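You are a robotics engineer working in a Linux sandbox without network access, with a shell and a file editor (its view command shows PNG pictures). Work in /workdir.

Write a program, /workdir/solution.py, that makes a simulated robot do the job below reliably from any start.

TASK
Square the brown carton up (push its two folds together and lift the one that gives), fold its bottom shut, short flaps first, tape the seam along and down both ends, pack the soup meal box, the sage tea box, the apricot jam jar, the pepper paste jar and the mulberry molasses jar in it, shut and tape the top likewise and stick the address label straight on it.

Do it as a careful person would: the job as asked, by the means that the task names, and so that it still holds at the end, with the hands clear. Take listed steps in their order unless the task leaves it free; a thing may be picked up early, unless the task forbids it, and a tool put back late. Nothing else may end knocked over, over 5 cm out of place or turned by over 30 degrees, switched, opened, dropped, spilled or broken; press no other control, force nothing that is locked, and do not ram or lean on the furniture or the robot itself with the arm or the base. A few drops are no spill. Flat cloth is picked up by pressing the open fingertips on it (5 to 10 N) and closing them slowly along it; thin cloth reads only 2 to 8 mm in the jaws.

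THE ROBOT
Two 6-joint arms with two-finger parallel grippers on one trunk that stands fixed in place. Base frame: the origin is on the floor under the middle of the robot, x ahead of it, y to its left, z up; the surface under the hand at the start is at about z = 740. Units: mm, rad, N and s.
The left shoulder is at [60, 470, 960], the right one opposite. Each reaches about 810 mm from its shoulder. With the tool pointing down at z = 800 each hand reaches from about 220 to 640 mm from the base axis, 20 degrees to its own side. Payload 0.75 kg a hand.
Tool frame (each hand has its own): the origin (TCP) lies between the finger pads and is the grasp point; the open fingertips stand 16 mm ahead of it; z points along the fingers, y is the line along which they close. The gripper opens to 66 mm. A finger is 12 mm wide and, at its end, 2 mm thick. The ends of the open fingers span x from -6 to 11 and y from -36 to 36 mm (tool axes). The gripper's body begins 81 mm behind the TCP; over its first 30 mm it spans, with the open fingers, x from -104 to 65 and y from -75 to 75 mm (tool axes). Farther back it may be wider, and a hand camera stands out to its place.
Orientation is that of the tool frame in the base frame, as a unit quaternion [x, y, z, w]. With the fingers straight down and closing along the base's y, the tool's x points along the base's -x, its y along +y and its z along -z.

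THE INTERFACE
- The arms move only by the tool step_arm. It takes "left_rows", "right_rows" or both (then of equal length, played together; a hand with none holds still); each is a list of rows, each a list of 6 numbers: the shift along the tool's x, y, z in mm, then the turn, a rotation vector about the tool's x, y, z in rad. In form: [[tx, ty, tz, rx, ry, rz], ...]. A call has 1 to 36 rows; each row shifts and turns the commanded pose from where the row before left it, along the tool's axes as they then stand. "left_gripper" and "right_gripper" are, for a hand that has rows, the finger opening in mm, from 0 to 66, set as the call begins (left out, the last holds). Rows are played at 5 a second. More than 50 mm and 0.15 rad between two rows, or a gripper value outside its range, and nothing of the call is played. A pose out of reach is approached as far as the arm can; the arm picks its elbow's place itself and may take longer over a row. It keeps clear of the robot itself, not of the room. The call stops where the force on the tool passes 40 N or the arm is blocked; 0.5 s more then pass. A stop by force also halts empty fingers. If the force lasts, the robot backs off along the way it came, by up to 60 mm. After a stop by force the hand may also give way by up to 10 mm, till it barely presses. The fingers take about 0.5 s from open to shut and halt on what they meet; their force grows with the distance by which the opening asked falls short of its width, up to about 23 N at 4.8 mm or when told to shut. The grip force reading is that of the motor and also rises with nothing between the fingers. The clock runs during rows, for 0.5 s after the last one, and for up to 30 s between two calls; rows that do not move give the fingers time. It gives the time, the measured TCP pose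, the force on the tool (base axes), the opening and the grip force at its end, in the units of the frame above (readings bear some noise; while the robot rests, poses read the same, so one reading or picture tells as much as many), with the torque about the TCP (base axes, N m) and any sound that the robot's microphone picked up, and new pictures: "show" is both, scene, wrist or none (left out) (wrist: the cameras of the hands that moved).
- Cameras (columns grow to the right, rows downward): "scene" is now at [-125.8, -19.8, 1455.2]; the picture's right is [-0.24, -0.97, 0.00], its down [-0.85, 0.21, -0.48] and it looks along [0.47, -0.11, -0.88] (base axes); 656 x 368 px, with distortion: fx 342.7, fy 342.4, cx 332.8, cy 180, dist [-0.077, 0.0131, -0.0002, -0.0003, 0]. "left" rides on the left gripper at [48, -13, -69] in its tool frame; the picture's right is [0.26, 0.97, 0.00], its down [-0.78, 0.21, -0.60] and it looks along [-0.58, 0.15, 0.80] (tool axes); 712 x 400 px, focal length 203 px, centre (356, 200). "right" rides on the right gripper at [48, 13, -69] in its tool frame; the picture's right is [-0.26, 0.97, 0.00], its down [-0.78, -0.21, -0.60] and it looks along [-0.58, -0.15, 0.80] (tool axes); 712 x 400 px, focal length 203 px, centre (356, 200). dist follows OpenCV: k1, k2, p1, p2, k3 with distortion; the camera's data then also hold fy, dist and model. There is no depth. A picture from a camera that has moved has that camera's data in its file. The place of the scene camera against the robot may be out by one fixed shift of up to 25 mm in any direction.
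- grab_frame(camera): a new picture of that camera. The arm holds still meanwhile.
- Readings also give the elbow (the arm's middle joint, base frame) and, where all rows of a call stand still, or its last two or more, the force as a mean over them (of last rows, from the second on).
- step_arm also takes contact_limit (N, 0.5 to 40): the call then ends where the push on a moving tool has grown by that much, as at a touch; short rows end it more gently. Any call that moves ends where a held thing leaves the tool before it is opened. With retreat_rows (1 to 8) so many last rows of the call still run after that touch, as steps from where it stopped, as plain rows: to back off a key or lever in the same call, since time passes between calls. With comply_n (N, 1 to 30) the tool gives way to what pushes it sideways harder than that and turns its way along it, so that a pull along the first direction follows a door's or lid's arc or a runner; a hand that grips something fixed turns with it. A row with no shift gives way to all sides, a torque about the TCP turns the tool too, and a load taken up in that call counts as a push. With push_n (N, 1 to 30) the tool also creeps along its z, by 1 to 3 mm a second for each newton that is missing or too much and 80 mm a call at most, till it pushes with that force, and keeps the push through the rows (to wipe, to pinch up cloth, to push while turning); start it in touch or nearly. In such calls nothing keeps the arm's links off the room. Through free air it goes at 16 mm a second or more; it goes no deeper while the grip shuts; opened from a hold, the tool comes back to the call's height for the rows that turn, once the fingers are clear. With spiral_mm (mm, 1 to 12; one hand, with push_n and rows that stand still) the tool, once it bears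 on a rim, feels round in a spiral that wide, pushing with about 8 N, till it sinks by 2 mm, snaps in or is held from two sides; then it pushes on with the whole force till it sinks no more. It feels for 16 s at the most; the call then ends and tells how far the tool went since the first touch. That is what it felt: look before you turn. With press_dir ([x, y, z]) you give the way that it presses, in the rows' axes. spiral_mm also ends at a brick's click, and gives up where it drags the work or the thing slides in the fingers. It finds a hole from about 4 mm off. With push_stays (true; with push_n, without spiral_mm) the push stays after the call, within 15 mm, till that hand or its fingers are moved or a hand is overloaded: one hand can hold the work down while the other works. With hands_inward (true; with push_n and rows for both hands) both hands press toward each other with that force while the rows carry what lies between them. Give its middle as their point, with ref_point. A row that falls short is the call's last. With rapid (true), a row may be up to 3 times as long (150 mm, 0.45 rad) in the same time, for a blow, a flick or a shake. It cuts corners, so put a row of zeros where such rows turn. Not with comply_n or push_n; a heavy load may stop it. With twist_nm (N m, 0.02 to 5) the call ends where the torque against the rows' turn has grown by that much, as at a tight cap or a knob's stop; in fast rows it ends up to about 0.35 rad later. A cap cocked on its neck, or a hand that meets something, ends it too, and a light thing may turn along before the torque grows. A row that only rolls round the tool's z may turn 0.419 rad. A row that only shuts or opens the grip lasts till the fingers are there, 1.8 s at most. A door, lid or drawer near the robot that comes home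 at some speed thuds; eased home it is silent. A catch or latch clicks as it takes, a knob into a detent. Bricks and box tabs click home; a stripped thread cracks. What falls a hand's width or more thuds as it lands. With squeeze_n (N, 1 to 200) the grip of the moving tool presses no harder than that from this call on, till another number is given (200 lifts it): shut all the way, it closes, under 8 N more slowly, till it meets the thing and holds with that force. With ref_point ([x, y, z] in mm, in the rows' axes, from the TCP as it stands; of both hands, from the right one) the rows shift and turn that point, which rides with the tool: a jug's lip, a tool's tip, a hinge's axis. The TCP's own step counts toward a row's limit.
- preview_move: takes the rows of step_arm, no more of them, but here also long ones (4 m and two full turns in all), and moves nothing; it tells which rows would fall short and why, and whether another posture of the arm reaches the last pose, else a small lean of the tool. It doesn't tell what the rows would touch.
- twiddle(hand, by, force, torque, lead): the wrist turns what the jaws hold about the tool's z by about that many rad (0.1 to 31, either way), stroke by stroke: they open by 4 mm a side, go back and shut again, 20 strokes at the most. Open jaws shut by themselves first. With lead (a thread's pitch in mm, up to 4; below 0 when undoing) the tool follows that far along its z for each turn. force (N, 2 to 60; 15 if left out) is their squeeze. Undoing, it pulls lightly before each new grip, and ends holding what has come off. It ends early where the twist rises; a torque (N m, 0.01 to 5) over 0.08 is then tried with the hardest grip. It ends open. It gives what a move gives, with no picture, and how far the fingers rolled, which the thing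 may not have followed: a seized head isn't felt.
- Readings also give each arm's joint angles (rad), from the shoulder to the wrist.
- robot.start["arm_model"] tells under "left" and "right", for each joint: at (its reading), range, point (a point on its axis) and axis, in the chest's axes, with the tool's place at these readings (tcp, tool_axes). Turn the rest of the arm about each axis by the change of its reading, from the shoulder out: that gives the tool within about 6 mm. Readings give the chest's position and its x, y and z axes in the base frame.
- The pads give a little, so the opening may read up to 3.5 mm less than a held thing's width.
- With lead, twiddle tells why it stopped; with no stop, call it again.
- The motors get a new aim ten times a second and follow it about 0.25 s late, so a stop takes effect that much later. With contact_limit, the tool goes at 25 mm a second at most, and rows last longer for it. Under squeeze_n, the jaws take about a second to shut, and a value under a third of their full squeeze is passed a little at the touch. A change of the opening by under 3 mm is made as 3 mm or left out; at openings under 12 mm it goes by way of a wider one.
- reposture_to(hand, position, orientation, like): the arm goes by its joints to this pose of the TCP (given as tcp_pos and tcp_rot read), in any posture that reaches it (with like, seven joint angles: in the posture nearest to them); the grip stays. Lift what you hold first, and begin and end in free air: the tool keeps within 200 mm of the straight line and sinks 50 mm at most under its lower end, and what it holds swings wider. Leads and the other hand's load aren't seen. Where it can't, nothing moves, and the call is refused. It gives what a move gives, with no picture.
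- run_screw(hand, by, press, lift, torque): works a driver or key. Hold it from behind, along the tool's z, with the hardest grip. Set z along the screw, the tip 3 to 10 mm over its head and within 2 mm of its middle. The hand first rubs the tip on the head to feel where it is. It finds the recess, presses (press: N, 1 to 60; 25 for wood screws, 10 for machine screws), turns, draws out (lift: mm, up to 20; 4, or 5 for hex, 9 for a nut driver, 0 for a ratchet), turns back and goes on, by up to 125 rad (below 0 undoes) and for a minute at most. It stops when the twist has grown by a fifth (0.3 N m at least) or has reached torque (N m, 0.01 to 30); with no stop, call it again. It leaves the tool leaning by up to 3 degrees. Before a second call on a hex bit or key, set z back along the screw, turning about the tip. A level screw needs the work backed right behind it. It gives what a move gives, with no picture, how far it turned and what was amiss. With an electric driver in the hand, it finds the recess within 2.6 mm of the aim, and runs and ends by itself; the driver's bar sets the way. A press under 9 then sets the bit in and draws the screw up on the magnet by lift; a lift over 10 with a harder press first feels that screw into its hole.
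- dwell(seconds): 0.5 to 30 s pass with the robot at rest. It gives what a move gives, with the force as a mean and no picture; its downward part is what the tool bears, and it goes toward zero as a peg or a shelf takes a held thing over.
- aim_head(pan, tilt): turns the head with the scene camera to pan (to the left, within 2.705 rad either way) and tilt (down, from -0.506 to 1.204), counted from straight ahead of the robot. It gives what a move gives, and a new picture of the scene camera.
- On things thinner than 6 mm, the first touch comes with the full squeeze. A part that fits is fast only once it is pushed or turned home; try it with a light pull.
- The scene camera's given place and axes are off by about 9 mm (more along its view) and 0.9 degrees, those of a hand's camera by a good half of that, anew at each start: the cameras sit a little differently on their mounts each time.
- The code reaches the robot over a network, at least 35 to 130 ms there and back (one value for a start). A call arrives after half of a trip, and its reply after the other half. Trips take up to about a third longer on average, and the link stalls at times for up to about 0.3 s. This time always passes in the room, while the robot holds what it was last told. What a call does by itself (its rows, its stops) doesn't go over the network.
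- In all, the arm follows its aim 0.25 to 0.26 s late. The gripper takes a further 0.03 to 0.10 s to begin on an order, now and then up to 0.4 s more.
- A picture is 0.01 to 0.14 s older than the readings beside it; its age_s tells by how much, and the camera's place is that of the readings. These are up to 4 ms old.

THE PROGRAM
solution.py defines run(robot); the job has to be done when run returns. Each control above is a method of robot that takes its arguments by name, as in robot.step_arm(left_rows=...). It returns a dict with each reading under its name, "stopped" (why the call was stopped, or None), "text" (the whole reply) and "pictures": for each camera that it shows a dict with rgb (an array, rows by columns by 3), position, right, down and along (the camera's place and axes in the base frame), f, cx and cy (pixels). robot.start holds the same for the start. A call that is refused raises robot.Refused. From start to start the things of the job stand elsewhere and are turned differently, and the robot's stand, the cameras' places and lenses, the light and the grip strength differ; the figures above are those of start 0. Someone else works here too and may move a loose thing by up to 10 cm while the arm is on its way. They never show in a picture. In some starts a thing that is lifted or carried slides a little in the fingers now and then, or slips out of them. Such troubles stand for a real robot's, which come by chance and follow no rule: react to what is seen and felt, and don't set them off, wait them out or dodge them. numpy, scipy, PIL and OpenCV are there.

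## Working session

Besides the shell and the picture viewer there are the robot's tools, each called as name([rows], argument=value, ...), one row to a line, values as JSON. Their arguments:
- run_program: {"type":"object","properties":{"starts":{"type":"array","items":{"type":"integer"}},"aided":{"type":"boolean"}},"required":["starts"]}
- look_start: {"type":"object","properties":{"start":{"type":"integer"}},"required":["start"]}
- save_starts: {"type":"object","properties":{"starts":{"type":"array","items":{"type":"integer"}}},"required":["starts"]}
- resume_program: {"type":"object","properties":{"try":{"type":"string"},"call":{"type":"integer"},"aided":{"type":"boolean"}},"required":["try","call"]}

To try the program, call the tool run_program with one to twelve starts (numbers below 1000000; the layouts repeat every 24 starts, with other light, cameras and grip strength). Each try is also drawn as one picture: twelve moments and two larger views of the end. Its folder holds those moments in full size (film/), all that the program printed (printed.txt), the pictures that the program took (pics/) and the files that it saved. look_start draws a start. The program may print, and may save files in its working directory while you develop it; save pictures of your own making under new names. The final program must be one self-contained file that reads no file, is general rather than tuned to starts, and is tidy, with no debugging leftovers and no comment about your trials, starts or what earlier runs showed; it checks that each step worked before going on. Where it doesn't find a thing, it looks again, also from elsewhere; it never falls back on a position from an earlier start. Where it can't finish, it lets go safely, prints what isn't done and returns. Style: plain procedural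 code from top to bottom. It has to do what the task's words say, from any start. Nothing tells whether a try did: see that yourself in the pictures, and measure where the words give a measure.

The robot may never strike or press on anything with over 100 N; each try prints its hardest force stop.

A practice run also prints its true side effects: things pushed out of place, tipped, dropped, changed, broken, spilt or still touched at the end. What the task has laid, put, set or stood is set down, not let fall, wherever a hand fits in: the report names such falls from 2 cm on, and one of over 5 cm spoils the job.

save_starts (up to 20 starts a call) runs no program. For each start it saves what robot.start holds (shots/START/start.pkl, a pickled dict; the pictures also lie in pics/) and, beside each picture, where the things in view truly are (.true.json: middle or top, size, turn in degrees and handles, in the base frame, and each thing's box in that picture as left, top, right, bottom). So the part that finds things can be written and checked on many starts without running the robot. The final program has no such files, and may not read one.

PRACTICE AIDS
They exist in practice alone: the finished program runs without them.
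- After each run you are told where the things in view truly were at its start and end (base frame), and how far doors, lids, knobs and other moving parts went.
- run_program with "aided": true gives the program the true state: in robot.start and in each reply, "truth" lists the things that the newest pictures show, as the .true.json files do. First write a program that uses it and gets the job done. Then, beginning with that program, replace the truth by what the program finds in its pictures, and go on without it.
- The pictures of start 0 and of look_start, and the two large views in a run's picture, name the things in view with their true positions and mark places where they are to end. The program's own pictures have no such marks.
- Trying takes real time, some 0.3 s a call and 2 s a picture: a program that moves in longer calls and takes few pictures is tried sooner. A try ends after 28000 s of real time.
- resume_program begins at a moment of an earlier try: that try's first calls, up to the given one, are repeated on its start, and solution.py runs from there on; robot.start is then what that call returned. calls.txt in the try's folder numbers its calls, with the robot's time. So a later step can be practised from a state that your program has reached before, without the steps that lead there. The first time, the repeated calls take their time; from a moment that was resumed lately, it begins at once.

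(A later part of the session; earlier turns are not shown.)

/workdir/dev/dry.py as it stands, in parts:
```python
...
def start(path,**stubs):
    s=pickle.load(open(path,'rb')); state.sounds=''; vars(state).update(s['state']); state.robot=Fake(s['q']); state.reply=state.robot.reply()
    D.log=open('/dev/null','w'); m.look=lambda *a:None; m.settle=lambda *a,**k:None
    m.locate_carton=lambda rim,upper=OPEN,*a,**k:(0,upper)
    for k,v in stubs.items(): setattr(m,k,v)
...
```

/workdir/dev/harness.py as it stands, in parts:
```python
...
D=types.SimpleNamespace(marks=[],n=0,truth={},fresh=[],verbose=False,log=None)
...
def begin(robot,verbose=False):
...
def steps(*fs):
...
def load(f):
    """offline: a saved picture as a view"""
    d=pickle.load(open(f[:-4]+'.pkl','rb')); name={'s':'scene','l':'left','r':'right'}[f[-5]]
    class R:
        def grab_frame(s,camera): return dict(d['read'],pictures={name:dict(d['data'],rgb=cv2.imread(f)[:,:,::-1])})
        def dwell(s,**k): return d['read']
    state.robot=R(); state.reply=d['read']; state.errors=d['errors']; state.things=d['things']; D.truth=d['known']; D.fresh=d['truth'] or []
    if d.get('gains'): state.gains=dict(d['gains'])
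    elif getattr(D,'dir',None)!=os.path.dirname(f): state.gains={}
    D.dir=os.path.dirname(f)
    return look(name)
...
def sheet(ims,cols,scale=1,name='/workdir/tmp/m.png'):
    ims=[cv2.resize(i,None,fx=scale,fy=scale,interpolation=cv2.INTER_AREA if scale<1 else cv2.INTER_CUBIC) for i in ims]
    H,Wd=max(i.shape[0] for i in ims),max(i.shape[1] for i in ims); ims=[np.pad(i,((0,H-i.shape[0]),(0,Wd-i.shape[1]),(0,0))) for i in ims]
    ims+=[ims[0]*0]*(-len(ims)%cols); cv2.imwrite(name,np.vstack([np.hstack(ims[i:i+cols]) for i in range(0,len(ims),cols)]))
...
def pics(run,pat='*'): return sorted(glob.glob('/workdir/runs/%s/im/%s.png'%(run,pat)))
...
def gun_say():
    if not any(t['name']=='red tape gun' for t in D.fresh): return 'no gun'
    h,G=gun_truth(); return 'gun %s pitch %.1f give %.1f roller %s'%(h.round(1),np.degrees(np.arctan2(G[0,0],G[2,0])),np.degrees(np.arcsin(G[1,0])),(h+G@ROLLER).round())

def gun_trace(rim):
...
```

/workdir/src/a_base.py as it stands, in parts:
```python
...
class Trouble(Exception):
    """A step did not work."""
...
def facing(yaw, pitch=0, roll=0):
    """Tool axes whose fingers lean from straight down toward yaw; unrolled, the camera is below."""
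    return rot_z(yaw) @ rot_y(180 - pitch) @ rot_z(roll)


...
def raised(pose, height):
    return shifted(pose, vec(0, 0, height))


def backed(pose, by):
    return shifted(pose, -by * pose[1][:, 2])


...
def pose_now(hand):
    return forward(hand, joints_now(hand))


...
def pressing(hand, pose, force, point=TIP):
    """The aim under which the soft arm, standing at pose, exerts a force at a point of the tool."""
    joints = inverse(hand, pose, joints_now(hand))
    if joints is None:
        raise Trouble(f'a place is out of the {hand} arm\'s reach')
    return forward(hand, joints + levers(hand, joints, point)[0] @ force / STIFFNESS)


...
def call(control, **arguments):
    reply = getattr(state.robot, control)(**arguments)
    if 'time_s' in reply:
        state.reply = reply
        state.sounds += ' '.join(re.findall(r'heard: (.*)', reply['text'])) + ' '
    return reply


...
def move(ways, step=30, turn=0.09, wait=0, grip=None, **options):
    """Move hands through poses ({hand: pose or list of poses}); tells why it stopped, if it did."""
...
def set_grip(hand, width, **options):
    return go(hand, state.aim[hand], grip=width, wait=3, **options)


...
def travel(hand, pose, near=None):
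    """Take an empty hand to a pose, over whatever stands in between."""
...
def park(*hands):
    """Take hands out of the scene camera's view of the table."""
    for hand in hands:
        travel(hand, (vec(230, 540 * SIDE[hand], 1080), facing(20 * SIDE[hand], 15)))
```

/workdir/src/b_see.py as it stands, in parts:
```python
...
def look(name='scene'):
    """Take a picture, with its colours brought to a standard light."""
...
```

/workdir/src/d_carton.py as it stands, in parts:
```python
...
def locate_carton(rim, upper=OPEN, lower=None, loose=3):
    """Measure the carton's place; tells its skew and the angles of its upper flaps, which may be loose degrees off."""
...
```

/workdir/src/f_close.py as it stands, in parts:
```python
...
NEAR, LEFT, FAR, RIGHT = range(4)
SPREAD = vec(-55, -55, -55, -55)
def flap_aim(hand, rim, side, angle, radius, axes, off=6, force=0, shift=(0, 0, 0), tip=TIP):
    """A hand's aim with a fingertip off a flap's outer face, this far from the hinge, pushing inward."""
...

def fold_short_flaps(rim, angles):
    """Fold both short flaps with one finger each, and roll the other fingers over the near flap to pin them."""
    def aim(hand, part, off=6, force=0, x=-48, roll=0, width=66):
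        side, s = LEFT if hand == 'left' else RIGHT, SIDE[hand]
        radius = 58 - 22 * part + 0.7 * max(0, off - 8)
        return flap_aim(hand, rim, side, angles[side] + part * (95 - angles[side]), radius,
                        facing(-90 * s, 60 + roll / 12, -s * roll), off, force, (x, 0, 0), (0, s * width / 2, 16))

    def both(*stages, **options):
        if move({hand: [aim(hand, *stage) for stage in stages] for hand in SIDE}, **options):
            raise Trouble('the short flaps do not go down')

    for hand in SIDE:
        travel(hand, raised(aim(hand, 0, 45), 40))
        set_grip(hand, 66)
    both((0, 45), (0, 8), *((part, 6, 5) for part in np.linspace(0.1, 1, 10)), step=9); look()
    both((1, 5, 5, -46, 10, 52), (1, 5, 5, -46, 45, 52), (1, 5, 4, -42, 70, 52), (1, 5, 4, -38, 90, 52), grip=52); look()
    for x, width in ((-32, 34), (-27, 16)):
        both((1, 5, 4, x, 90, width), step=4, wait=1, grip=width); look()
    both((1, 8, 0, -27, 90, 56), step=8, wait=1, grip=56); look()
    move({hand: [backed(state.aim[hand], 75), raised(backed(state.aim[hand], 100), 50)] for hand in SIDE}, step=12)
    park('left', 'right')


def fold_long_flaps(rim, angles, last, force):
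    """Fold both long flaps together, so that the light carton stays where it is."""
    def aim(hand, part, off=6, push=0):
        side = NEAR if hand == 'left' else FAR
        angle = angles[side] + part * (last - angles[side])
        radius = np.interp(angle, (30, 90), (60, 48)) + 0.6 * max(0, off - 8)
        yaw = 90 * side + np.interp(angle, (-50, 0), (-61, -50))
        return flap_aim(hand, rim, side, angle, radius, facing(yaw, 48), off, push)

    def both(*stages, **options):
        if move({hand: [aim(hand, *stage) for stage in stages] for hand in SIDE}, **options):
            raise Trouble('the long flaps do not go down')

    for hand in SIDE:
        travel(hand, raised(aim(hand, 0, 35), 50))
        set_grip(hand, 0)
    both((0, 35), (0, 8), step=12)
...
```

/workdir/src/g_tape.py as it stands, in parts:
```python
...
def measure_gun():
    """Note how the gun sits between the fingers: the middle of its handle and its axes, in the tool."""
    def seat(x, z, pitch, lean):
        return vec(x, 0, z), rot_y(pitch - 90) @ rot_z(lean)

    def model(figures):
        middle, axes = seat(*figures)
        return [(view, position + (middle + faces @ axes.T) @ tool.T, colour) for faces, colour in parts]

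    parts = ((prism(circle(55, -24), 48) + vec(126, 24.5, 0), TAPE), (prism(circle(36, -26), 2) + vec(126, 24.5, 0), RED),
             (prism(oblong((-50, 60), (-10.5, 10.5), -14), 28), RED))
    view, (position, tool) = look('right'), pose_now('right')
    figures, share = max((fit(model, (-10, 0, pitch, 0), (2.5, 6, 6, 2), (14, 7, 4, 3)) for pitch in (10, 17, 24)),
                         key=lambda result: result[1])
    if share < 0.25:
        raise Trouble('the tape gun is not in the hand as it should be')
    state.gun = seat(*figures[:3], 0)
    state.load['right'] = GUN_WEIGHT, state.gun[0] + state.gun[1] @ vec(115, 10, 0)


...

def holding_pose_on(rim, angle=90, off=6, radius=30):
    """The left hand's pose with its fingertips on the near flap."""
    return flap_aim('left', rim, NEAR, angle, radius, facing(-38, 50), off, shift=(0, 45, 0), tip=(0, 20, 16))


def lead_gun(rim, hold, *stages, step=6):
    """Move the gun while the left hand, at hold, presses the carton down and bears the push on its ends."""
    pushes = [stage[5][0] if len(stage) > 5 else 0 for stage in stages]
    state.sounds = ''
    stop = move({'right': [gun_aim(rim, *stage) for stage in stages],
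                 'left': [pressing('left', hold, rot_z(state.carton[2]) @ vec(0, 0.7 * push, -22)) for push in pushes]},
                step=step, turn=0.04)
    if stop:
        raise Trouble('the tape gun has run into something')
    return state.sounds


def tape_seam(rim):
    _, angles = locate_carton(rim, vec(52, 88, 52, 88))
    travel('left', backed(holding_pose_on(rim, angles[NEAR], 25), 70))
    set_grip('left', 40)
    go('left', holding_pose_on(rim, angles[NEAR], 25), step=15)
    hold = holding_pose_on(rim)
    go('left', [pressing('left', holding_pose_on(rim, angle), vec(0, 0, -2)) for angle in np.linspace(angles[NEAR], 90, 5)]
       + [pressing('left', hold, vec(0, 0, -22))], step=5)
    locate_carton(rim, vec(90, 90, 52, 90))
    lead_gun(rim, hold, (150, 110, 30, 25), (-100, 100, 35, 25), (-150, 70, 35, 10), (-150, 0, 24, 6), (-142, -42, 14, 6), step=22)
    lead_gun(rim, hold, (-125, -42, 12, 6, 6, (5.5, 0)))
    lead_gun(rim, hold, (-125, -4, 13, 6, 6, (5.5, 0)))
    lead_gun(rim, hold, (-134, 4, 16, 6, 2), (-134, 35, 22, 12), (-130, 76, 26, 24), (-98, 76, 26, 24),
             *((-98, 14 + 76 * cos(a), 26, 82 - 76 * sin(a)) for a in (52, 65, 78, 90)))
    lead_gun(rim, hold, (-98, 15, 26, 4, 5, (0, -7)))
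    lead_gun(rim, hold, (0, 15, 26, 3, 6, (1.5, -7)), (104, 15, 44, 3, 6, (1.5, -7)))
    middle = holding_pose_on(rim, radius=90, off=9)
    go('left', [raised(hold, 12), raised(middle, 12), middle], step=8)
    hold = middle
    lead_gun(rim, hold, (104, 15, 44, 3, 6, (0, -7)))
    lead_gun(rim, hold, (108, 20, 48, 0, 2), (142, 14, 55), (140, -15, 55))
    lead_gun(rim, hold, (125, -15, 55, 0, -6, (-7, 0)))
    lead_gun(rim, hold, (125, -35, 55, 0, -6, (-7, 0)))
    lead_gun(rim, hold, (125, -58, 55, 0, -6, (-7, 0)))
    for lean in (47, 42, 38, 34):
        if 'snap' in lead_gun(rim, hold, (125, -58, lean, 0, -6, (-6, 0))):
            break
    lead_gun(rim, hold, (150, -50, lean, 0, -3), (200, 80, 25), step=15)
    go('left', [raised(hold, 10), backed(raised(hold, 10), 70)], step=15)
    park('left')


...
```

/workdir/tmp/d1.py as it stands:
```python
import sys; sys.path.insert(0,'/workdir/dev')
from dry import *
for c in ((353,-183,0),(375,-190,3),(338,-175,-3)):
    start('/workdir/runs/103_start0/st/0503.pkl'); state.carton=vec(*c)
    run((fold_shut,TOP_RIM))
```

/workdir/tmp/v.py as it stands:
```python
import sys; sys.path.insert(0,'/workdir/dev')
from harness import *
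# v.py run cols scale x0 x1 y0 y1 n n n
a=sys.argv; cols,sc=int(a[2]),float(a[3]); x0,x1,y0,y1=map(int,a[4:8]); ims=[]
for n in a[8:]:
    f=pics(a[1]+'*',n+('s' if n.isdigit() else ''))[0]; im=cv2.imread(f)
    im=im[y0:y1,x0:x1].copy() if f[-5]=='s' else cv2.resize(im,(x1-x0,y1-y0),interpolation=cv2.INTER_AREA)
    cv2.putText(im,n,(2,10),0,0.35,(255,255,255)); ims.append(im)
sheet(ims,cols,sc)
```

View /workdir/tmp/m.png

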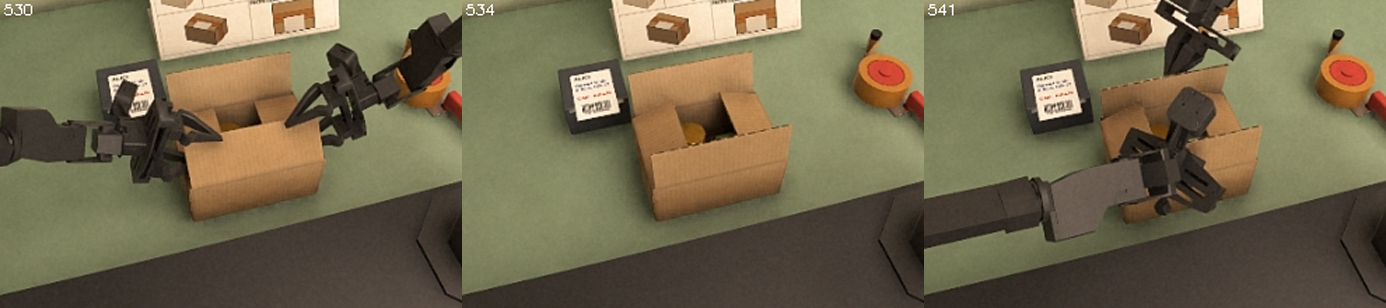

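```bash
cd /workdir; W=230 ./lg 091 | sed 's/ [a-z][T]-*[0-9]*//g' | head -20
```

```text
#214 look C[268, -171, 866] y-90 t90 bB-2
 carton [347. -173. -0.] skew -1 [-1. 1. -4. -1.] cerr [1.8 -1.3 -0. ]
#219 both l[274 -82 922] F[1 -3 8] w52 r[273 -262 923] F[3 2 6] w52 lag [0 -3 10] [1 3 3] => C[266, -174, 866] y-90 t90 bB-2 lB105 rB104
#221 both l[310 -92 947] F[-4 8 8] w51 r[311 -254 947] F[-2 -1 6] w51 lag [2 -2 12] [4 1 6] => C[265, -174, 866] y-90 t90 bB-2 fB45 lB89 rB89
#223 both l[312 -91 939] F[1 -2 8] w33 r[313 -254 939] F[-6 0 8] w33 lag [-2 -5 13] [0 4 6] => C[269, -174, 866] y-90 t90 bB-2 fB56 lB89 rB88
#225 both l[314 -89 933] F[1 -6 8] w20 r[316 -255 934] F[-7 2 10] w21 lag [-5 -6 15] [-2 7 9] => C[270, -173, 866] y-90 t90 bB-2 fB66 lB89 rB89
#227 both l[317 -94 951] F[-2 2 -3] w56 r[319 -252 953] F[-1 -1 -3] w56 lag [-3 0 1] [-1 1 3] => C[275, -174, 866] y-90 t90 bB-2 fB40 lB88 rB84
#229 fold_short_flaps l[318 -1 1040] F[0 0 -4] w56 r[319 -345 1040] F[0 1 -4] w56 lag [-2 1 1] [-1 0 1] => C[283, -177, 866] y-90 t90 bB-2 fB30 lB87 rB81
 carton [359. -178. 1.] skew -2 [32. 88. -6. 88.] cerr [-0.5 -1.6 1.1]
#238 both l[296 -168 983] F[-4 13 -2] w0 r[452 -186 989] F[11 4 0] w0 lag [-1 1 -1] [1 -1 1] => C[281, -177, 866] y-90 t90 bB-2 fB30 lB87 rB81
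#240 both l[314 -170 950] F[-5 2 6] w0 r[408 -189 975] F[12 1 7] w0 lag [-18 -10 7] [8 -5 10] => C[271, -178, 866] y-90 t90 bB31 fB73 lB89 rB88
#242 both l[320 -172 936] F[3 -6 13] w0 r[394 -186 936] F[-1 2 15] w0 lag [1 -7 24] [0 3 13] => C[275, -178, 866] y-90 t90 bB90 fB90 lB90 rB90
#244 both l[298 -171 982] F[0 0 -4] w0 r[437 -184 994] F[-8 -4 -1] w0 lag [-2 -1 -2] [-1 1 2]
#245 fold_long_flaps l[297 -169 1033] F[-4 13 -2] w0 r[440 -186 1043] F[0 0 -4] w0 lag [-2 0 0] [2 -1 1]
 carton [363. -179. -1.] skew 2 [52. 90. 54. 90.] cerr [8.5 -1.2 -1.3]
== fold_shut: call 248
```

```bash
cd /workdir; python3 - <<'EOF'
p='/workdir/src/f_close.py'; s=open(p).read()
a=s.index('def fold_short_flaps'); 
s=s[:a]+'''def fold_short_flaps(rim, angles):
    """Fold the short flaps with one finger each, and with the other fingers the near flap, which pins them."""
    def on_short(hand, part, off=6, force=0, x=-48, roll=0, width=66):
        side, s = LEFT if hand == 'left' else RIGHT, SIDE[hand]
        radius = 58 - 22 * part + 0.7 * max(0, off - 8)
        return flap_aim(hand, rim, side, angles[side] + part * (95 - angles[side]), radius,
                        facing(-90 * s, 60 + roll / 12, -s * roll), off, force, (x, 0, 0), (0, s * width / 2, 16))

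    def on_near(hand, angle, roll, force=0, off=5):
        s = SIDE[hand]
        return flap_aim(hand, rim, NEAR, angle, 59, facing(-90 * s, 60 + roll / 12, -s * roll), off, force,
                        (0, 76 * s, 0), (0, -23 * s, 16))

    def both(aim, *stages, **options):
        if move({hand: [aim(hand, *stage) for stage in stages] for hand in SIDE}, **options):
            raise Trouble('the short flaps do not go down')

    for hand in SIDE:
        travel(hand, raised(on_short(hand, 0, 45), 40))
        set_grip(hand, 66)
    both(on_short, (0, 45), (0, 8), *((part, 6, 5) for part in np.linspace(0.1, 1, 10)), step=9); look()
    both(on_short, *((1, 5, 4, x, roll, 46) for x, roll in ((-47, 15), (-47, 45), (-46, 70), (-44, 90))), grip=46); look()
    both(on_near, (45, 62, 1), (53, 40, 1.5), step=6); look()
    both(on_near, (65, 22, 2), (80, 4, 3), (90, -4, 5), step=6); look()
    call('dwell', seconds=5)
    both(on_near, (75, 5), (55, 5), (45, 5, 0, 20), step=10)
    move({hand: raised(backed(state.aim[hand], 70), 30) for hand in SIDE}, step=15)
    park('left', 'right')


def bend_long_flaps(rim, hands, angles, last, force, seconds=0):
    """Push the near flap inward with the left hand, the far one with the right, and keep them there a while."""
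    def aim(hand, part, off=6, push=0):
        side = NEAR if hand == 'left' else FAR
        angle = angles[side] + part * (last - angles[side])
        radius = np.interp(angle, (30, 90), (60, 48)) + 0.6 * max(0, off - 8)
        yaw = 90 * side + np.interp(angle, (-50, 0), (-61, -50))
        return flap_aim(hand, rim, side, angle, radius, facing(yaw, 48), off, push)

    def push(*stages, **options):
        if move({hand: [aim(hand, *stage) for stage in stages] for hand in hands}, **options):
            raise Trouble('the long flaps do not go down')

    for hand in hands:
        travel(hand, raised(aim(hand, 0, 35), 50))
        set_grip(hand, 0)
    push((0, 35), (0, 8), step=12)
    push(*((part, 6, force) for part in np.linspace(0.1, 1, 9)), step=9); look()
    if seconds:
        call('dwell', seconds=seconds)
    push((0.75,), (0.5,), (0.3, 25), step=12)
    move({hand: raised(state.aim[hand], 50) for hand in hands})
    park(*hands)


def hold_pose(rim, angle=90, off=6, radius=30):
    """The left hand's pose with its fingertips on the near flap."""
    return flap_aim('left', rim, NEAR, angle, radius, facing(-38, 50), off, shift=(0, 45, 0), tip=(0, 20, 16))


def hold_shut(rim, angle):
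    """Press the near flap down from this angle with the left hand, which also keeps the carton in place."""
    travel('left', backed(hold_pose(rim, angle, 25), 70))
    set_grip('left', 40)
    go('left', hold_pose(rim, angle, 25), step=15)
    hold = hold_pose(rim)
    go('left', [pressing('left', hold_pose(rim, a), vec(0, 0, -2)) for a in np.linspace(angle, 90, 5)]
       + [pressing('left', hold, vec(0, 0, -18))], step=5)
    return hold


def lift_off(hold):
    go('left', [raised(hold, 10), backed(raised(hold, 25), 70)], step=15)
    park('left')


def fold_shut(rim):
    """Fold the short flaps and then the long ones, which spring back half way."""
    angles = OPEN
    if rim == TOP_RIM:
        _, angles = locate_carton(rim, SPREAD, loose=10)
        bend_long_flaps(rim, SIDE, angles, 7, 2)
        angles = angles * (0, 1, 0, 1) - (14, 0, 20, 0)
    _, angles = locate_carton(rim, angles, loose=6)
    fold_short_flaps(rim, angles)
    _, angles = locate_carton(rim, vec(45, 88, angles[FAR], 88))
    hold = hold_shut(rim, angles[NEAR])
    bend_long_flaps(rim, ['right'], angles, 92, 6, 30)
    lift_off(hold)
    locate_carton(rim, vec(52, 90, 52, 90))
'''
open(p,'w').write(s)
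p='/workdir/src/g_tape.py'; s=open(p).read()
a=s.index('def holding_pose_on'); b=s.index('def lead_gun'); s=s[:a]+s[b:]
a=s.index("    travel('left', backed(holding_pose_on"); b=s.index("    locate_carton(rim, vec(90, 90, 52, 90))")
s=s[:a]+"    hold = hold_shut(rim, angles[NEAR])\n"+s[b:]
s=s.replace('holding_pose_on','hold_pose').replace("0.7 * push, -22)","0.7 * push, -18)")
s=s.replace("""    go('left', [raised(hold, 10), backed(raised(hold, 10), 70)], step=15)
    park('left')
""","    lift_off(hold)\n")
open(p,'w').write(s)
EOF
python3 tmp/d1.py
cat > solution.py <<'EOF'
import sys; sys.path.insert(0,'/workdir/dev')
from harness import *
def run(robot):
    begin(robot); steps((fold_shut,TOP_RIM),take_gun)
EOF
```

```text
35 calls fold_shut left reach 551 room 0.35 clear -16 stand@[178 -94 819] | fold_shut right reach 564 room 0.24 clear 14 stand@[ 214 -325  849]
35 calls fold_shut left reach 570 room 0.28 clear -5 stand@[ 195 -111  817] | fold_shut right reach 591 room 0.21 clear 8 leafl@[ 667 -316  978]
35 calls fold_shut left reach 533 room 0.41 clear -14 stand@[167 -77 821] | fold_shut right reach 542 room 0.17 clear 5 stand@[ 205 -490  837]
```

resume_program(try="103_start0", call=503, aided=true)

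```text
start 0: the program ran to its end; ended at 1114 s after 57 calls; force stops 0; side effects: pc gun is still touched; picture: runs/107_start0/film.png
truly, at the start (base frame, mm): brown carton middle [395.0, -225.0, 742.0], turned -90.0 degrees; soup meal box middle [424.0, 32.0, 754.0], turned -46.0 degrees; brown carton inside top [350.0, -225.0, 818.0], turned -90.0 degrees; sage tea box middle [385.0, 181.0, 753.0], turned 118.0 degrees; apricot jam jar middle [268.0, 204.0, 770.0], turned 156.0 degrees; pepper paste jar middle [531.0, 94.0, 770.0], turned 77.0 degrees; mulberry molasses jar middle [290.0, 120.0, 770.0], turned -90.0 degrees; address label middle [520.0, -15.0, 815.0], turned -90.0 degrees; brown carton left bottom flap middle [310.0, -190.0, 748.0], turned to 0.0 degrees (shut 90.0, open 0.0); brown carton left wall middle [395.0, -190.0, 748.0], turned to 2.0 degrees (shut 90.0, open 0.0); brown carton front bottom flap middle [306.0, -225.0, 742.0], turned to 0.0 degrees (shut 90.0, open 0.0); brown carton left top flap middle [480.0, -190.0, 748.0], turned to 0.0 degrees (shut 90.0, open 0.0); brown carton front top flap middle [484.0, -225.0, 742.0], turned to 0.0 degrees (shut 90.0, open 0.0); label feeder middle [546.0, -15.0, 777.0], turned -90.0 degrees; brown carton back bottom flap middle [306.0, -375.0, 751.0], turned to 0.0 degrees (shut 90.0, open 0.0); brown carton back wall middle [395.0, -375.0, 751.0], turned to 178.0 degrees (shut 90.0, open 0.0)
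truly, at the end (base frame, mm): brown carton middle [432.0, -181.0, 792.0], turned -87.0 degrees; pepper paste jar middle [398.0, -164.0, 776.0], turned 170.0 degrees; address label middle [520.0, -15.0, 815.0], turned -90.0 degrees; red tape gun middle [627.0, -564.0, 1067.0], turned 10.0 degrees
truly, parts that move: brown carton left bottom flap turns from 90 (shut) to 0 (open) degrees: 0 at the start, 0 to 89.7 on the way, 89.7 at the end; brown carton left wall turns from 90 (shut) to 0 (open) degrees: 2 at the start, 2 to 89.6 on the way, 89.6 at the end; brown carton front bottom flap turns from 90 (shut) to 0 (open) degrees: 0 at the start, 0 to 90 on the way, 90 at the end; brown carton left top flap turns from 90 (shut) to 0 (open) degrees: 0 at the start, -59.6 to 106.4 on the way, 86.7 at the end; brown carton front top flap turns from 90 (shut) to 0 (open) degrees: 0 at the start, -65.5 to 90.3 on the way, 44.3 at the end; brown carton back bottom flap turns from 90 (shut) to 0 (open) degrees: 0 at the start, 0 to 90 on the way, 90 at the end; brown carton back wall turns from 90 (shut) to 0 (open) degrees: 178 at the start, 90.4 to 178 on the way, 90.4 at the end; brown carton right top flap turns from 90 (shut) to 0 (open) degrees: -62.4 at the start, -62.4 to 106.8 on the way, 86.9 at the end
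fold_shut 550 | take_gun 560
```

```bash
cd /workdir; W=210 ./lg 107 | sed 's/ [a-z][B]-*[0-9]*//g' | sed -n '6,24p'; ls runs/107_start0/im | grep png | tr '\n' ' '; python3 tmp/v.py 107 3 1.4 170 500 70 290 528 533 550
```

```text
#513 bend_long_flaps l[205 -171 936] F[-1 0 -4] w0 r[501 -195 933] F[-1 1 -3] w0 lag [1 1 -1] [-2 -2 0]
 carton [347. -182. -1.] skew 0 [-14. -60. -25. -57.] cerr ?
#521 both l[264 -93 845] F[0 -2 7] w66 r[266 -271 849] F[0 0 7] w66 lag [-2 -6 9] [3 1 3] => C[423, -182, 792] y-91 t90 bT-14 fT-20 lT106 rT106
#523 both l[309 -98 869] F[-4 4 8] w45 r[307 -264 870] F[0 0 10] w44 lag [6 -2 13] [6 0 6] => C[423, -182, 792] y-91 t90 bT46 fT-20 lT88 rT89
#525 both l[326 -88 873] F[-8 7 4] w47 r[331 -278 873] F[-2 0 0] w46 lag [-11 -5 1] [-1 1 -1] => C[431, -180, 792] y-88 t90 bT43 fT-21 lT86 rT86
#527 both l[354 -94 862] F[-4 5 10] w46 r[356 -269 862] F[-1 0 16] w45 lag [3 -6 20] [7 3 10] => C[431, -180, 792] y-88 t90 bT90 fT-21 lT90 rT90
#529 fold_short_flaps
#530 both l[322 -91 902] F[6 -7 -5] w46 r[321 -272 902] F[5 1 -4] w46 lag [0 0 -1] [0 1 -1]
#531 fold_short_flaps l[322 -31 966] F[4 -6 -3] w46 r[320 -333 969] F[0 1 -3] w46 lag [-1 -1 -2] [1 0 1]
 carton [355. -183. 3.] skew 0 [44. 88. -26. 88.] cerr ?
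#537 hold_shut l[260 -150 887] F[-2 11 1] w40 lag [2 1 -3]
#538 hold_shut l[286 -150 860] F[1 -10 25] w40 lag [7 -19 54]
#541 push r[473 -188 902] F[11 3 -2] w0 lag [0 0 0]
#542 push r[391 -189 862] F[1 1 15] w0 lag [1 6 14] => C[432, -181, 792] y-87 t90 bT90 fT90 lT90 rT90
#544 bend_long_flaps
#545 push r[454 -190 923] F[-8 -3 1] w0 lag [0 -2 -2]
#546 bend_long_flaps r[455 -188 975] F[0 0 -3] w0 lag [1 0 0]
#548 lift_off l[240 -120 926] F[1 -10 -2] w40 lag [-1 -2 -1]
 carton [357. -184. 3.] skew 1 [49. 90. 54. 90.] cerr ?
504s.png 511s.png 516s.png 522s.png 524s.png 526s.png 528s.png 534s.png 543s.png 550s.png 554r.png Traceback (most recent call last):
  File "/workdir/tmp/v.py", line 6, in <module>
    f=pics(a[1]+'*',n+('s' if n.isdigit() else ''))[0]; im=cv2.imread(f)
      ~~~~~~~~~~~~~~~~~~~~~~~~~~~~~~~~~~~~~~~~~~~~~^^^
IndexError: list index out of range
```

View /workdir/tmp/m.png

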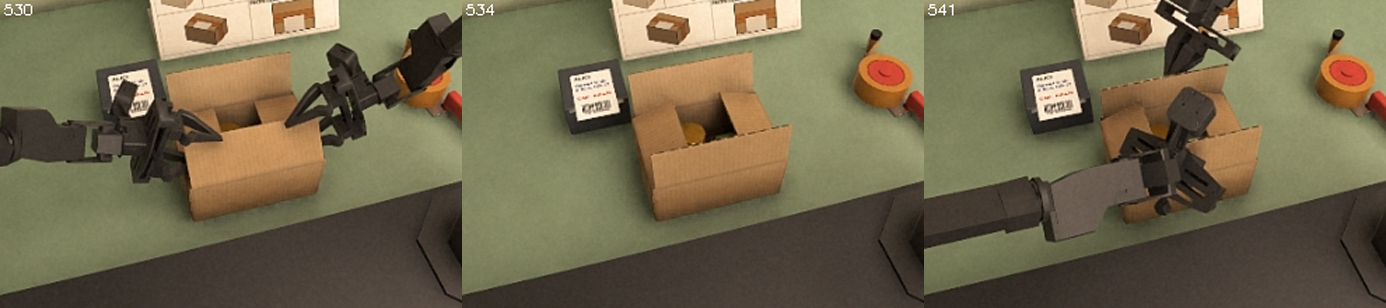

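```bash
cd /workdir; python3 - <<'EOF'
p='/workdir/tmp/v.py'; s=open(p).read()
s=s.replace("    f=pics(a[1]+'*',n+('s' if n.isdigit() else ''))[0]; im=cv2.imread(f)","    k=int(n.rstrip('slr')); f=min(pics(a[1]+'*','*'+('s' if n.isdigit() else n[-1])),key=lambda f:abs(int(os.path.basename(f)[:-5])-k)); n=os.path.basename(f)[:-4]; im=cv2.imread(f)")
open(p,'w').write(s)
EOF
grep -h "^#.* T-*[0-9]" runs/101_start0/log.txt | cut -c1-110; grep carton runs/101_start0/log.txt | head -3
```

```text
#304 T-0.12 L31  u-141 z-46 x-0 lean14 give0 pitch18 C[281, -182, 866] y-91
#306 T1.55 L34 heard: rip u-124 z-44 x1 lean12 give-6 pitch18 C[282, -182, 866] y-91
#308 T1.30 L32 heard: rip u-125 z-7 x-3 lean13 give-7 pitch18 C[282, -182, 866] y-91
#311 T-0.15 L24  u-100 z18 x1 lean27 give-1 pitch18 C[281, -182, 866] y-91
#313 T0.65 L25 heard: rip u-97 z16 x-3 lean25 give-4 pitch17 C[281, -182, 866] y-91
#316 T0.94 L26 heard: rip, rip u105 z15 x0 lean45 give-6 pitch16 C[281, -182, 866] y-91
#319 T0.74 L29  u102 z15 x2 lean45 give-6 pitch16 C[281, -182, 866] y-91
#321 T-0.28 L30  u142 z-19 x3 lean54 give1 pitch15 C[281, -182, 866] y-91
#323 T-2.09 L22 heard: rip u125 z-14 x7 lean55 give6 pitch15 C[281, -180, 866] y-91
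#325 T-1.18 L21 heard: rip u125 z-35 x7 lean55 give6 pitch15 C[281, -179, 866] y-91
#327 T-1.32 L22 heard: rip u125 z-58 x6 lean55 give6 pitch16 C[281, -179, 866] y-91
#329 T-1.00 L24  u126 z-56 x6 lean47 give7 pitch15 C[281, -179, 866] y-91
#331 T-1.13 L24 heard: snap u123 z-54 x4 lean43 give6 pitch16 C[281, -179, 866] y-91
#333 T-0.23 L29  u223 z74 x4 lean19 give6 pitch15 C[282, -179, 866] y-91
      carton [ 360. -182.   -1.] skew 1 [54. 88. 50. 88.] cerr ?
      carton [ 363. -185.   -1.] skew 0 [90. 90. 52. 90.] cerr [ 4.8 -0.9  0.3]
      carton [ 364. -182.   -1.] skew 1 [90. 90. 90. 90.] cerr [ 4.9 -0.9  0.3]
```

```bash
cd /workdir; python3 - <<'EOF'
p='/workdir/src/g_tape.py'; s=open(p).read()
s=s.replace("(-150, 0, 24, 6), (-142, -42, 14, 6), step=22)","(-150, 0, 22, 6), (-142, -42, 11, 4), step=22)")
s=s.replace("(-125, -42, 12, 6, 6, (5.5, 0))","(-125, -42, 8, 4, 6, (5.5, 0))").replace("(-125, -4, 13, 6, 6, (5.5, 0))","(-125, -4, 12, 5, 6, (5.5, 0))")
s=s.replace("    lead_gun(rim, hold, (125, -15, 55, 0, -6, (-7, 0)))","    lead_gun(rim, hold, (125, -15, 55, -2, -6, (-5.5, 0)))")
s=s.replace("(125, -35, 55, 0, -6,","(125, -35, 55, -4, -6,").replace("(125, -58, 55, 0, -6,","(125, -58, 55, -4, -6,").replace("(125, -58, lean, 0, -6,","(125, -58, lean, -4, -6,")
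s=s.replace('''    view, (position, tool) = look('right'), pose_now('right')
''','''    go('right', (vec(380, -480, 1200), facing(0, 16)), step=25, turn=0.06)
    view, (position, tool) = look('right'), pose_now('right')
''')
open(p,'w').write(s)
EOF
cat > tmp/d1.py <<'EOF'
import sys; sys.path.insert(0,'/workdir/dev')
from dry import *
import pickle
g=pickle.load(open('/workdir/runs/101_start0/st/0335.pkl','rb'))['state']['gun']
for rim,c in ((TOP_RIM,(357,-184,3)),(TOP_RIM,(365,-175,-3)),(BOTTOM_RIM,(357,-184,0)),(BOTTOM_RIM,(375,-190,-3)),(BOTTOM_RIM,(375,-205,3))):
    start('/workdir/runs/107_start0/st/0560.pkl'); state.carton=vec(*c); state.gun=g
    go('right', (vec(380, -480, 1200), facing(0, 16))) if 0 else None
    run((tape_seam,rim))
EOF
python3 tmp/d1.py
```

```text
26 calls tape_seam left reach 557 room 0.27 clear -19 stand@[ 181 -102  816] | tape_seam right reach 557 room 0.59 clear 103 stand@[ 300 -532  938]
26 calls tape_seam left reach 543 room 0.33 clear -8 stand@[192 -82 827] | tape_seam right reach 555 room 0.65 clear 85 stand@[ 285 -534  914]
26 calls tape_seam left reach 563 room 0.39 clear 53 stand@[ 245 -141  888] | tape_seam right reach 582 room 0.38 clear 149 stand@[ 341 -469  984]
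26 calls tape_seam left reach 571 room 0.35 clear 55 stand@[211 -93 890] | tape_seam right reach 590 room 0.38 clear 149 stand@[ 343 -474  984]
26 calls tape_seam left reach 592 room 0.22 clear 53 stand@[ 201 -128  888] | tape_seam right reach 573 room 0.33 clear 154 stand@[ 345 -549  989]
```

```bash
cd /workdir; cat > solution.py <<'EOF'
import sys; sys.path.insert(0,'/workdir/dev')
from harness import *
def run(robot):
    begin(robot); steps(measure_gun); gun_trace(TOP_RIM); ok=steps((tape_seam,TOP_RIM)); D.trace=None
    if ok: steps(put_gun_back,(locate_carton,TOP_RIM,SHUT),(end_view,'left',TOP_RIM),(end_view,'right',TOP_RIM))
EOF
```

```text
(no output)
```

resume_program(try="107_start0", call=560, aided=true)

```text
start 0: the program ran to its end; ended at 1228 s after 62 calls; force stops 0; side effects: none; picture: runs/108_start0/film.png
truly, at the start (base frame, mm): brown carton middle [395.0, -225.0, 742.0], turned -90.0 degrees; soup meal box middle [424.0, 32.0, 754.0], turned -46.0 degrees; brown carton inside top [350.0, -225.0, 818.0], turned -90.0 degrees; sage tea box middle [385.0, 181.0, 753.0], turned 118.0 degrees; apricot jam jar middle [268.0, 204.0, 770.0], turned 156.0 degrees; pepper paste jar middle [531.0, 94.0, 770.0], turned 77.0 degrees; mulberry molasses jar middle [290.0, 120.0, 770.0], turned -90.0 degrees; address label middle [520.0, -15.0, 815.0], turned -90.0 degrees; brown carton left bottom flap middle [310.0, -190.0, 748.0], turned to 0.0 degrees (shut 90.0, open 0.0); brown carton left wall middle [395.0, -190.0, 748.0], turned to 2.0 degrees (shut 90.0, open 0.0); brown carton front bottom flap middle [306.0, -225.0, 742.0], turned to 0.0 degrees (shut 90.0, open 0.0); brown carton left top flap middle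 [480.0, -190.0, 748.0], turned to 0.0 degrees (shut 90.0, open 0.0); brown carton front top flap middle [484.0, -225.0, 742.0], turned to 0.0 degrees (shut 90.0, open 0.0); label feeder middle [546.0, -15.0, 777.0], turned -90.0 degrees; brown carton back bottom flap middle [306.0, -375.0, 751.0], turned to 0.0 degrees (shut 90.0, open 0.0); brown carton back wall middle [395.0, -375.0, 751.0], turned to 178.0 degrees (shut 90.0, open 0.0)
truly, at the end (base frame, mm): brown carton middle [434.0, -182.0, 792.0], turned -87.0 degrees; address label middle [520.0, -15.0, 815.0], turned -90.0 degrees; red tape gun middle [418.0, -605.0, 769.0], turned 9.0 degrees; brown carton right top flap middle [360.0, -260.0, 839.0], turned to 90.0 degrees (shut 90.0, open 0.0); brown carton right wall middle [362.0, -298.0, 792.0], turned to 89.6 degrees (shut 90.0, open 0.0); brown carton back top flap middle [318.0, -189.0, 843.0], turned to 90.3 degrees (shut 90.0, open 0.0)
truly, parts that move: brown carton left bottom flap turns from 90 (shut) to 0 (open) degrees: 0 at the start, 0 to 89.7 on the way, 89.7 at the end; brown carton left wall turns from 90 (shut) to 0 (open) degrees: 2 at the start, 2 to 89.6 on the way, 89.6 at the end; brown carton front bottom flap turns from 90 (shut) to 0 (open) degrees: 0 at the start, 0 to 90.1 on the way, 90 at the end; brown carton left top flap turns from 90 (shut) to 0 (open) degrees: 0 at the start, -59.6 to 106.4 on the way, 90 at the end; brown carton front top flap turns from 90 (shut) to 0 (open) degrees: 0 at the start, -65.5 to 90.3 on the way, 90.3 at the end; brown carton back bottom flap turns from 90 (shut) to 0 (open) degrees: 0 at the start, 0 to 0 on the way, 0 at the end; brown carton back wall turns from 90 (shut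) to 0 (open) degrees: 178 at the start, 90.4 to 178 on the way, 90.4 at the end; brown carton right top flap turns from 90 (shut) to 0 (open) degrees: -62.4 at the start, -62.4 to 106.8 on the way, 90 at the end
measure_gun 563
#572 T-0.07 L26  u-140 z-40 x0 lean10 give1 pitch17 C[433, -182, 792] y-87
#574 T1.49 L27  u-127 z-40 x-2 lean8 give-7 pitch18 C[433, -182, 792] y-87
#576 T1.41 L27  u-124 z-7 x-9 lean11 give-6 pitch19 C[433, -182, 792] y-87
#579 T-0.24 L20  u-101 z21 x-10 lean26 give0 pitch21 C[433, -182, 792] y-87
#581 T0.34 L19 heard: rip u-97 z18 x-11 lean26 give-5 pitch20 C[433, -182, 792] y-87
#584 T1.02 L23 heard: rip, rip u104 z18 x-12 lean45 give-7 pitch19 C[433, -182, 792] y-87
#587 T0.68 L24  u104 z17 x-14 lean45 give-6 pitch20 C[434, -182, 792] y-87
#589 T-0.42 L24  u141 z-16 x-9 lean55 give1 pitch19 C[434, -182, 792] y-87
#591 T-1.85 L17 heard: rip u127 z-16 x-9 lean55 give6 pitch19 C[434, -182, 792] y-87
#593 T-1.58 L16  u127 z-33 x-7 lean55 give6 pitch18 C[434, -182, 792] y-87
#595 T-1.59 L16 heard: rip, snap, rip u127 z-56 x-7 lean55 give6 pitch19 C[434, -182, 792] y-87
#597 T-1.29 L18  u127 z-57 x-12 lean47 give6 pitch19 C[434, -182, 792] y-87
#599 T-1.26 L17  u127 z-57 x-11 lean42 give6 pitch19 C[434, -182, 792] y-87
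#601 T-1.31 L18 heard: snap u128 z-57 x-10 lean38 give6 pitch19 C[434, -182, 792] y-87
#603 T-0.21 L24  u226 z76 x-11 lean19 give6 pitch19 C[434, -182, 792] y-87
measure_gun 563 | tape_seam 605
measure_gun 563 | tape_seam 605 | put_gun_back 611 | _loc 612 | end_view 617 | end_view 622
```

```bash
cd /workdir; grep carton runs/108_start0/log.txt | head; python3 - <<'EOF'
import sys; sys.path.insert(0,'/workdir/dev')
from harness import *
s=pickle.load(open('/workdir/runs/108_start0/st/0563.pkl','rb'))['state']; print(s['gun'][0], np.degrees(np.arctan2(s['gun'][1][0,0],s['gun'][1][2,0])))
v=load(pics('108*','563r')[0]); print(gun_say())
F=pics('108*','*'); ims=[cv2.resize(cv2.imread([f for f in F if '612s' in f][0])[90:270,200:480],None,fx=1.6,fy=1.6)]+[cv2.resize(cv2.imread(f)[60:340,150:560],None,fx=1.03,fy=1.03) for f in F[-2:]]
sheet(ims,3)
EOF
```

```text
      carton [ 357. -184.    3.] skew 1 [49. 88. 53. 88.] cerr ?
      carton [ 364. -188.    3.] skew 2 [89. 90. 53. 90.] cerr ?
      carton [ 360. -187.    3.] skew 1 [89. 90. 90. 90.] cerr ?
[-10.7   0.    4. ] 16.00438946868818Traceback (most recent call last):
  File "<stdin>", line 4, in <module>
  File "/workdir/dev/harness.py", line 88, in load
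    return look(name)
  File "/workdir/src/b_see.py", line 25, in look
    call('dwell', seconds=0.5)
    ~~~~^^^^^^^^^^^^^^^^^^^^^^
  File "/workdir/src/a_base.py", line 249, in call
    state.sounds += ' '.join(re.findall(r'heard: (.*)', reply['text'])) + ' '
    ^^^^^^^^^^^^
AttributeError: 'types.SimpleNamespace' object has no attribute 'sounds'
```

View /workdir/tmp/m.png

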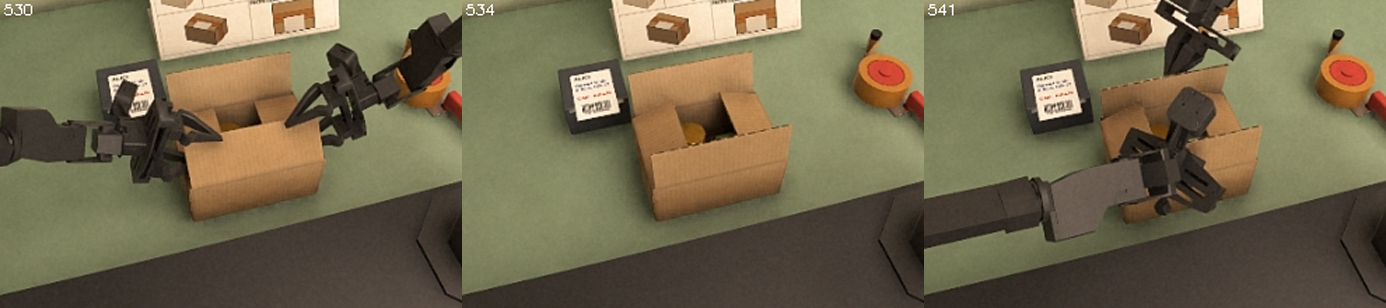

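```bash
cd /workdir; sed -i "s/    state.robot=R(); state.reply=d\['read'\];/    state.sounds=''; state.robot=R(); state.reply=d['read'];/" dev/harness.py; python3 - <<'EOF'
import sys; sys.path.insert(0,'/workdir/dev')
from harness import *
v=load(pics('108*','563r')[0]); print(gun_say())
F=pics('108*','*'); ims=[cv2.resize(cv2.imread([f for f in F if '612s' in f][0])[90:270,200:480],None,fx=1.6,fy=1.6)]+[cv2.resize(cv2.imread(f)[60:340,150:560],None,fx=1.03,fy=1.03) for f in F[-2:]]
sheet(ims,3); print('ok')
EOF
```

```text
gun [-13.6   0.9   1.3] pitch 17.1 give -0.3 roller [ 54. -34. 223.]
ok
```

View /workdir/tmp/m.png

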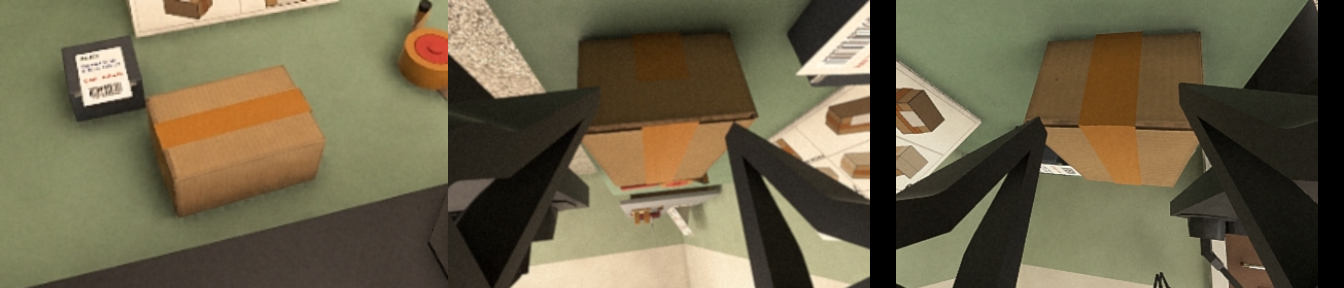

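```bash
cd /workdir; python3 - <<'EOF'
import sys; sys.path.insert(0,'/workdir/dev')
from harness import *
ims=[cv2.imread(pics('108*',n)[0])[70:260,170:370] for n in ('573s','575s')]+[cv2.imread(pics('101*','307s')[0])[70:260,170:370]]
sheet(ims,3,2.3); print('ok')
EOF
```

```text
Traceback (most recent call last):
  File "<stdin>", line 3, in <module>
IndexError: list index out of range
```

```bash
cd /workdir; python3 - <<'EOF'
import sys; sys.path.insert(0,'/workdir/dev')
from harness import *
ims=[cv2.imread(pics('108*',n)[0])[70:260,170:370] for n in ('572s','574s')]+[cv2.imread(pics('101*','306s')[0])[70:260,170:370]]
sheet(ims,3,2.3); print('ok')
EOF
```

```text
ok
```

View /workdir/tmp/m.png

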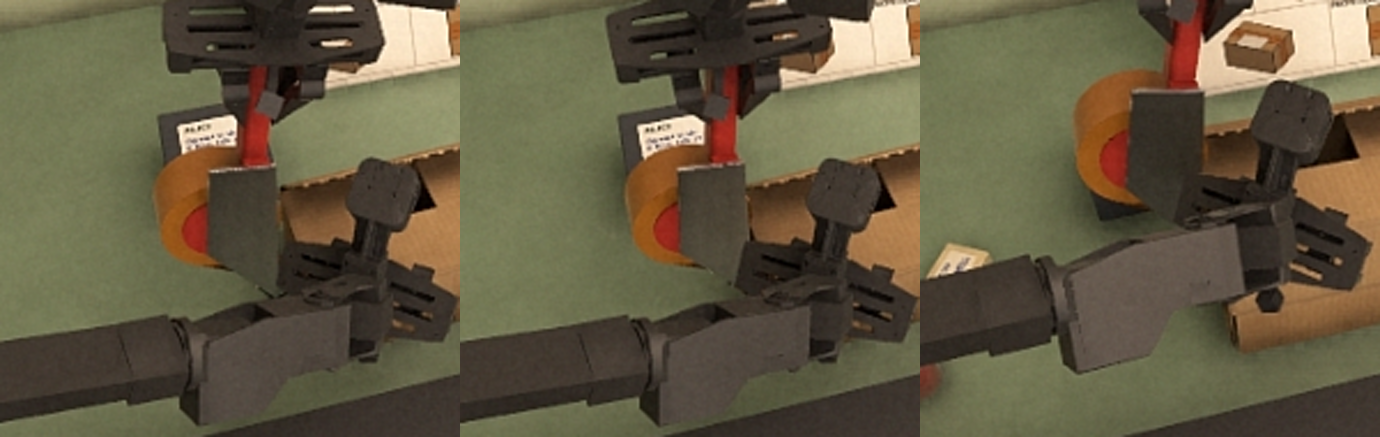

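```bash
cd /workdir; grep -A1 "^#57[135] " runs/108_start0/log.txt | cut -c1-150; grep -A1 "^#30[357] " runs/101_start0/log.txt | cut -c1-150; for r in 094 095 096 097 098 099 100; do echo $r; grep -h "^#.* T-*[0-9]" runs/${r}_start0/log.txt | sed -n 2,3p | cut -c1-90; done
```

```text
#571 tape_seam.lead_gun l[ 286 -150  861] F[ 0 -3 26] w40 r[ 349  -58 1034] F[-6 -8 -7] w22
      lag [0 0 0] [  5 -18  55]
--
#573 tape_seam.lead_gun l[ 286 -149  861] F[-3  1 27] w40 r[ 352  -62 1033] F[-4 -2 -6] w23
      lag [-9 14  3] [  0 -22  58]
--
#575 tape_seam.lead_gun l[ 287 -148  861] F[-2  1 27] w40 r[ 349  -77 1067] F[ 0  8 -8] w23
      lag [-13  15  -1] [  0 -22  58]
#303 tape_seam.lead_gun l[ 290 -143  934] F[-2  3 31] w40 r[ 358  -66 1103] F[ -6  -8 -10] w22
      lag [-1  0 -5] [  6 -17  65]
--
#305 tape_seam.lead_gun l[ 290 -143  934] F[-2  1 34] w40 r[ 358  -74 1105] F[ -4  -3 -11] w23 heard: rip
      lag [-10  13   0] [ -1 -21  67]
--
#307 tape_seam.lead_gun l[ 292 -142  934] F[-2 -1 32] w40 r[ 357  -78 1142] F[ -6  -4 -12] w23 heard: rip
      lag [-11  13  -2] [  0 -20  67]
094
095
096
#273 T0.94 L26  u-125 z-41 x-7 lean5 give-7 pitch16 C[279, -180, 866] y-91
097
#277 T1.33 L25  u-125 z-41 x-6 lean5 give-6 pitch15 C[280, -180, 866] y-91
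#279 T1.98 L25  u-124 z-36 x-5 lean5 give-6 pitch15 C[280, -180, 866] y-91
098
#279 T0.83 L25  u-124 z-41 x-4 lean8 give-6 pitch15 C[280, -180, 866] y-91
#283 T0.92 L25  u-126 z-40 x-5 lean8 give-6 pitch16 C[280, -181, 866] y-91
099
100
#306 T1.62 L28 heard: rip u-125 z-42 x-10 lean12 give-6 pitch19 C[282, -183, 866] y-91
#308 T1.44 L28 heard: rip u-124 z-24 x-10 lean12 give-6 pitch19 C[282, -183, 866] y-91
```

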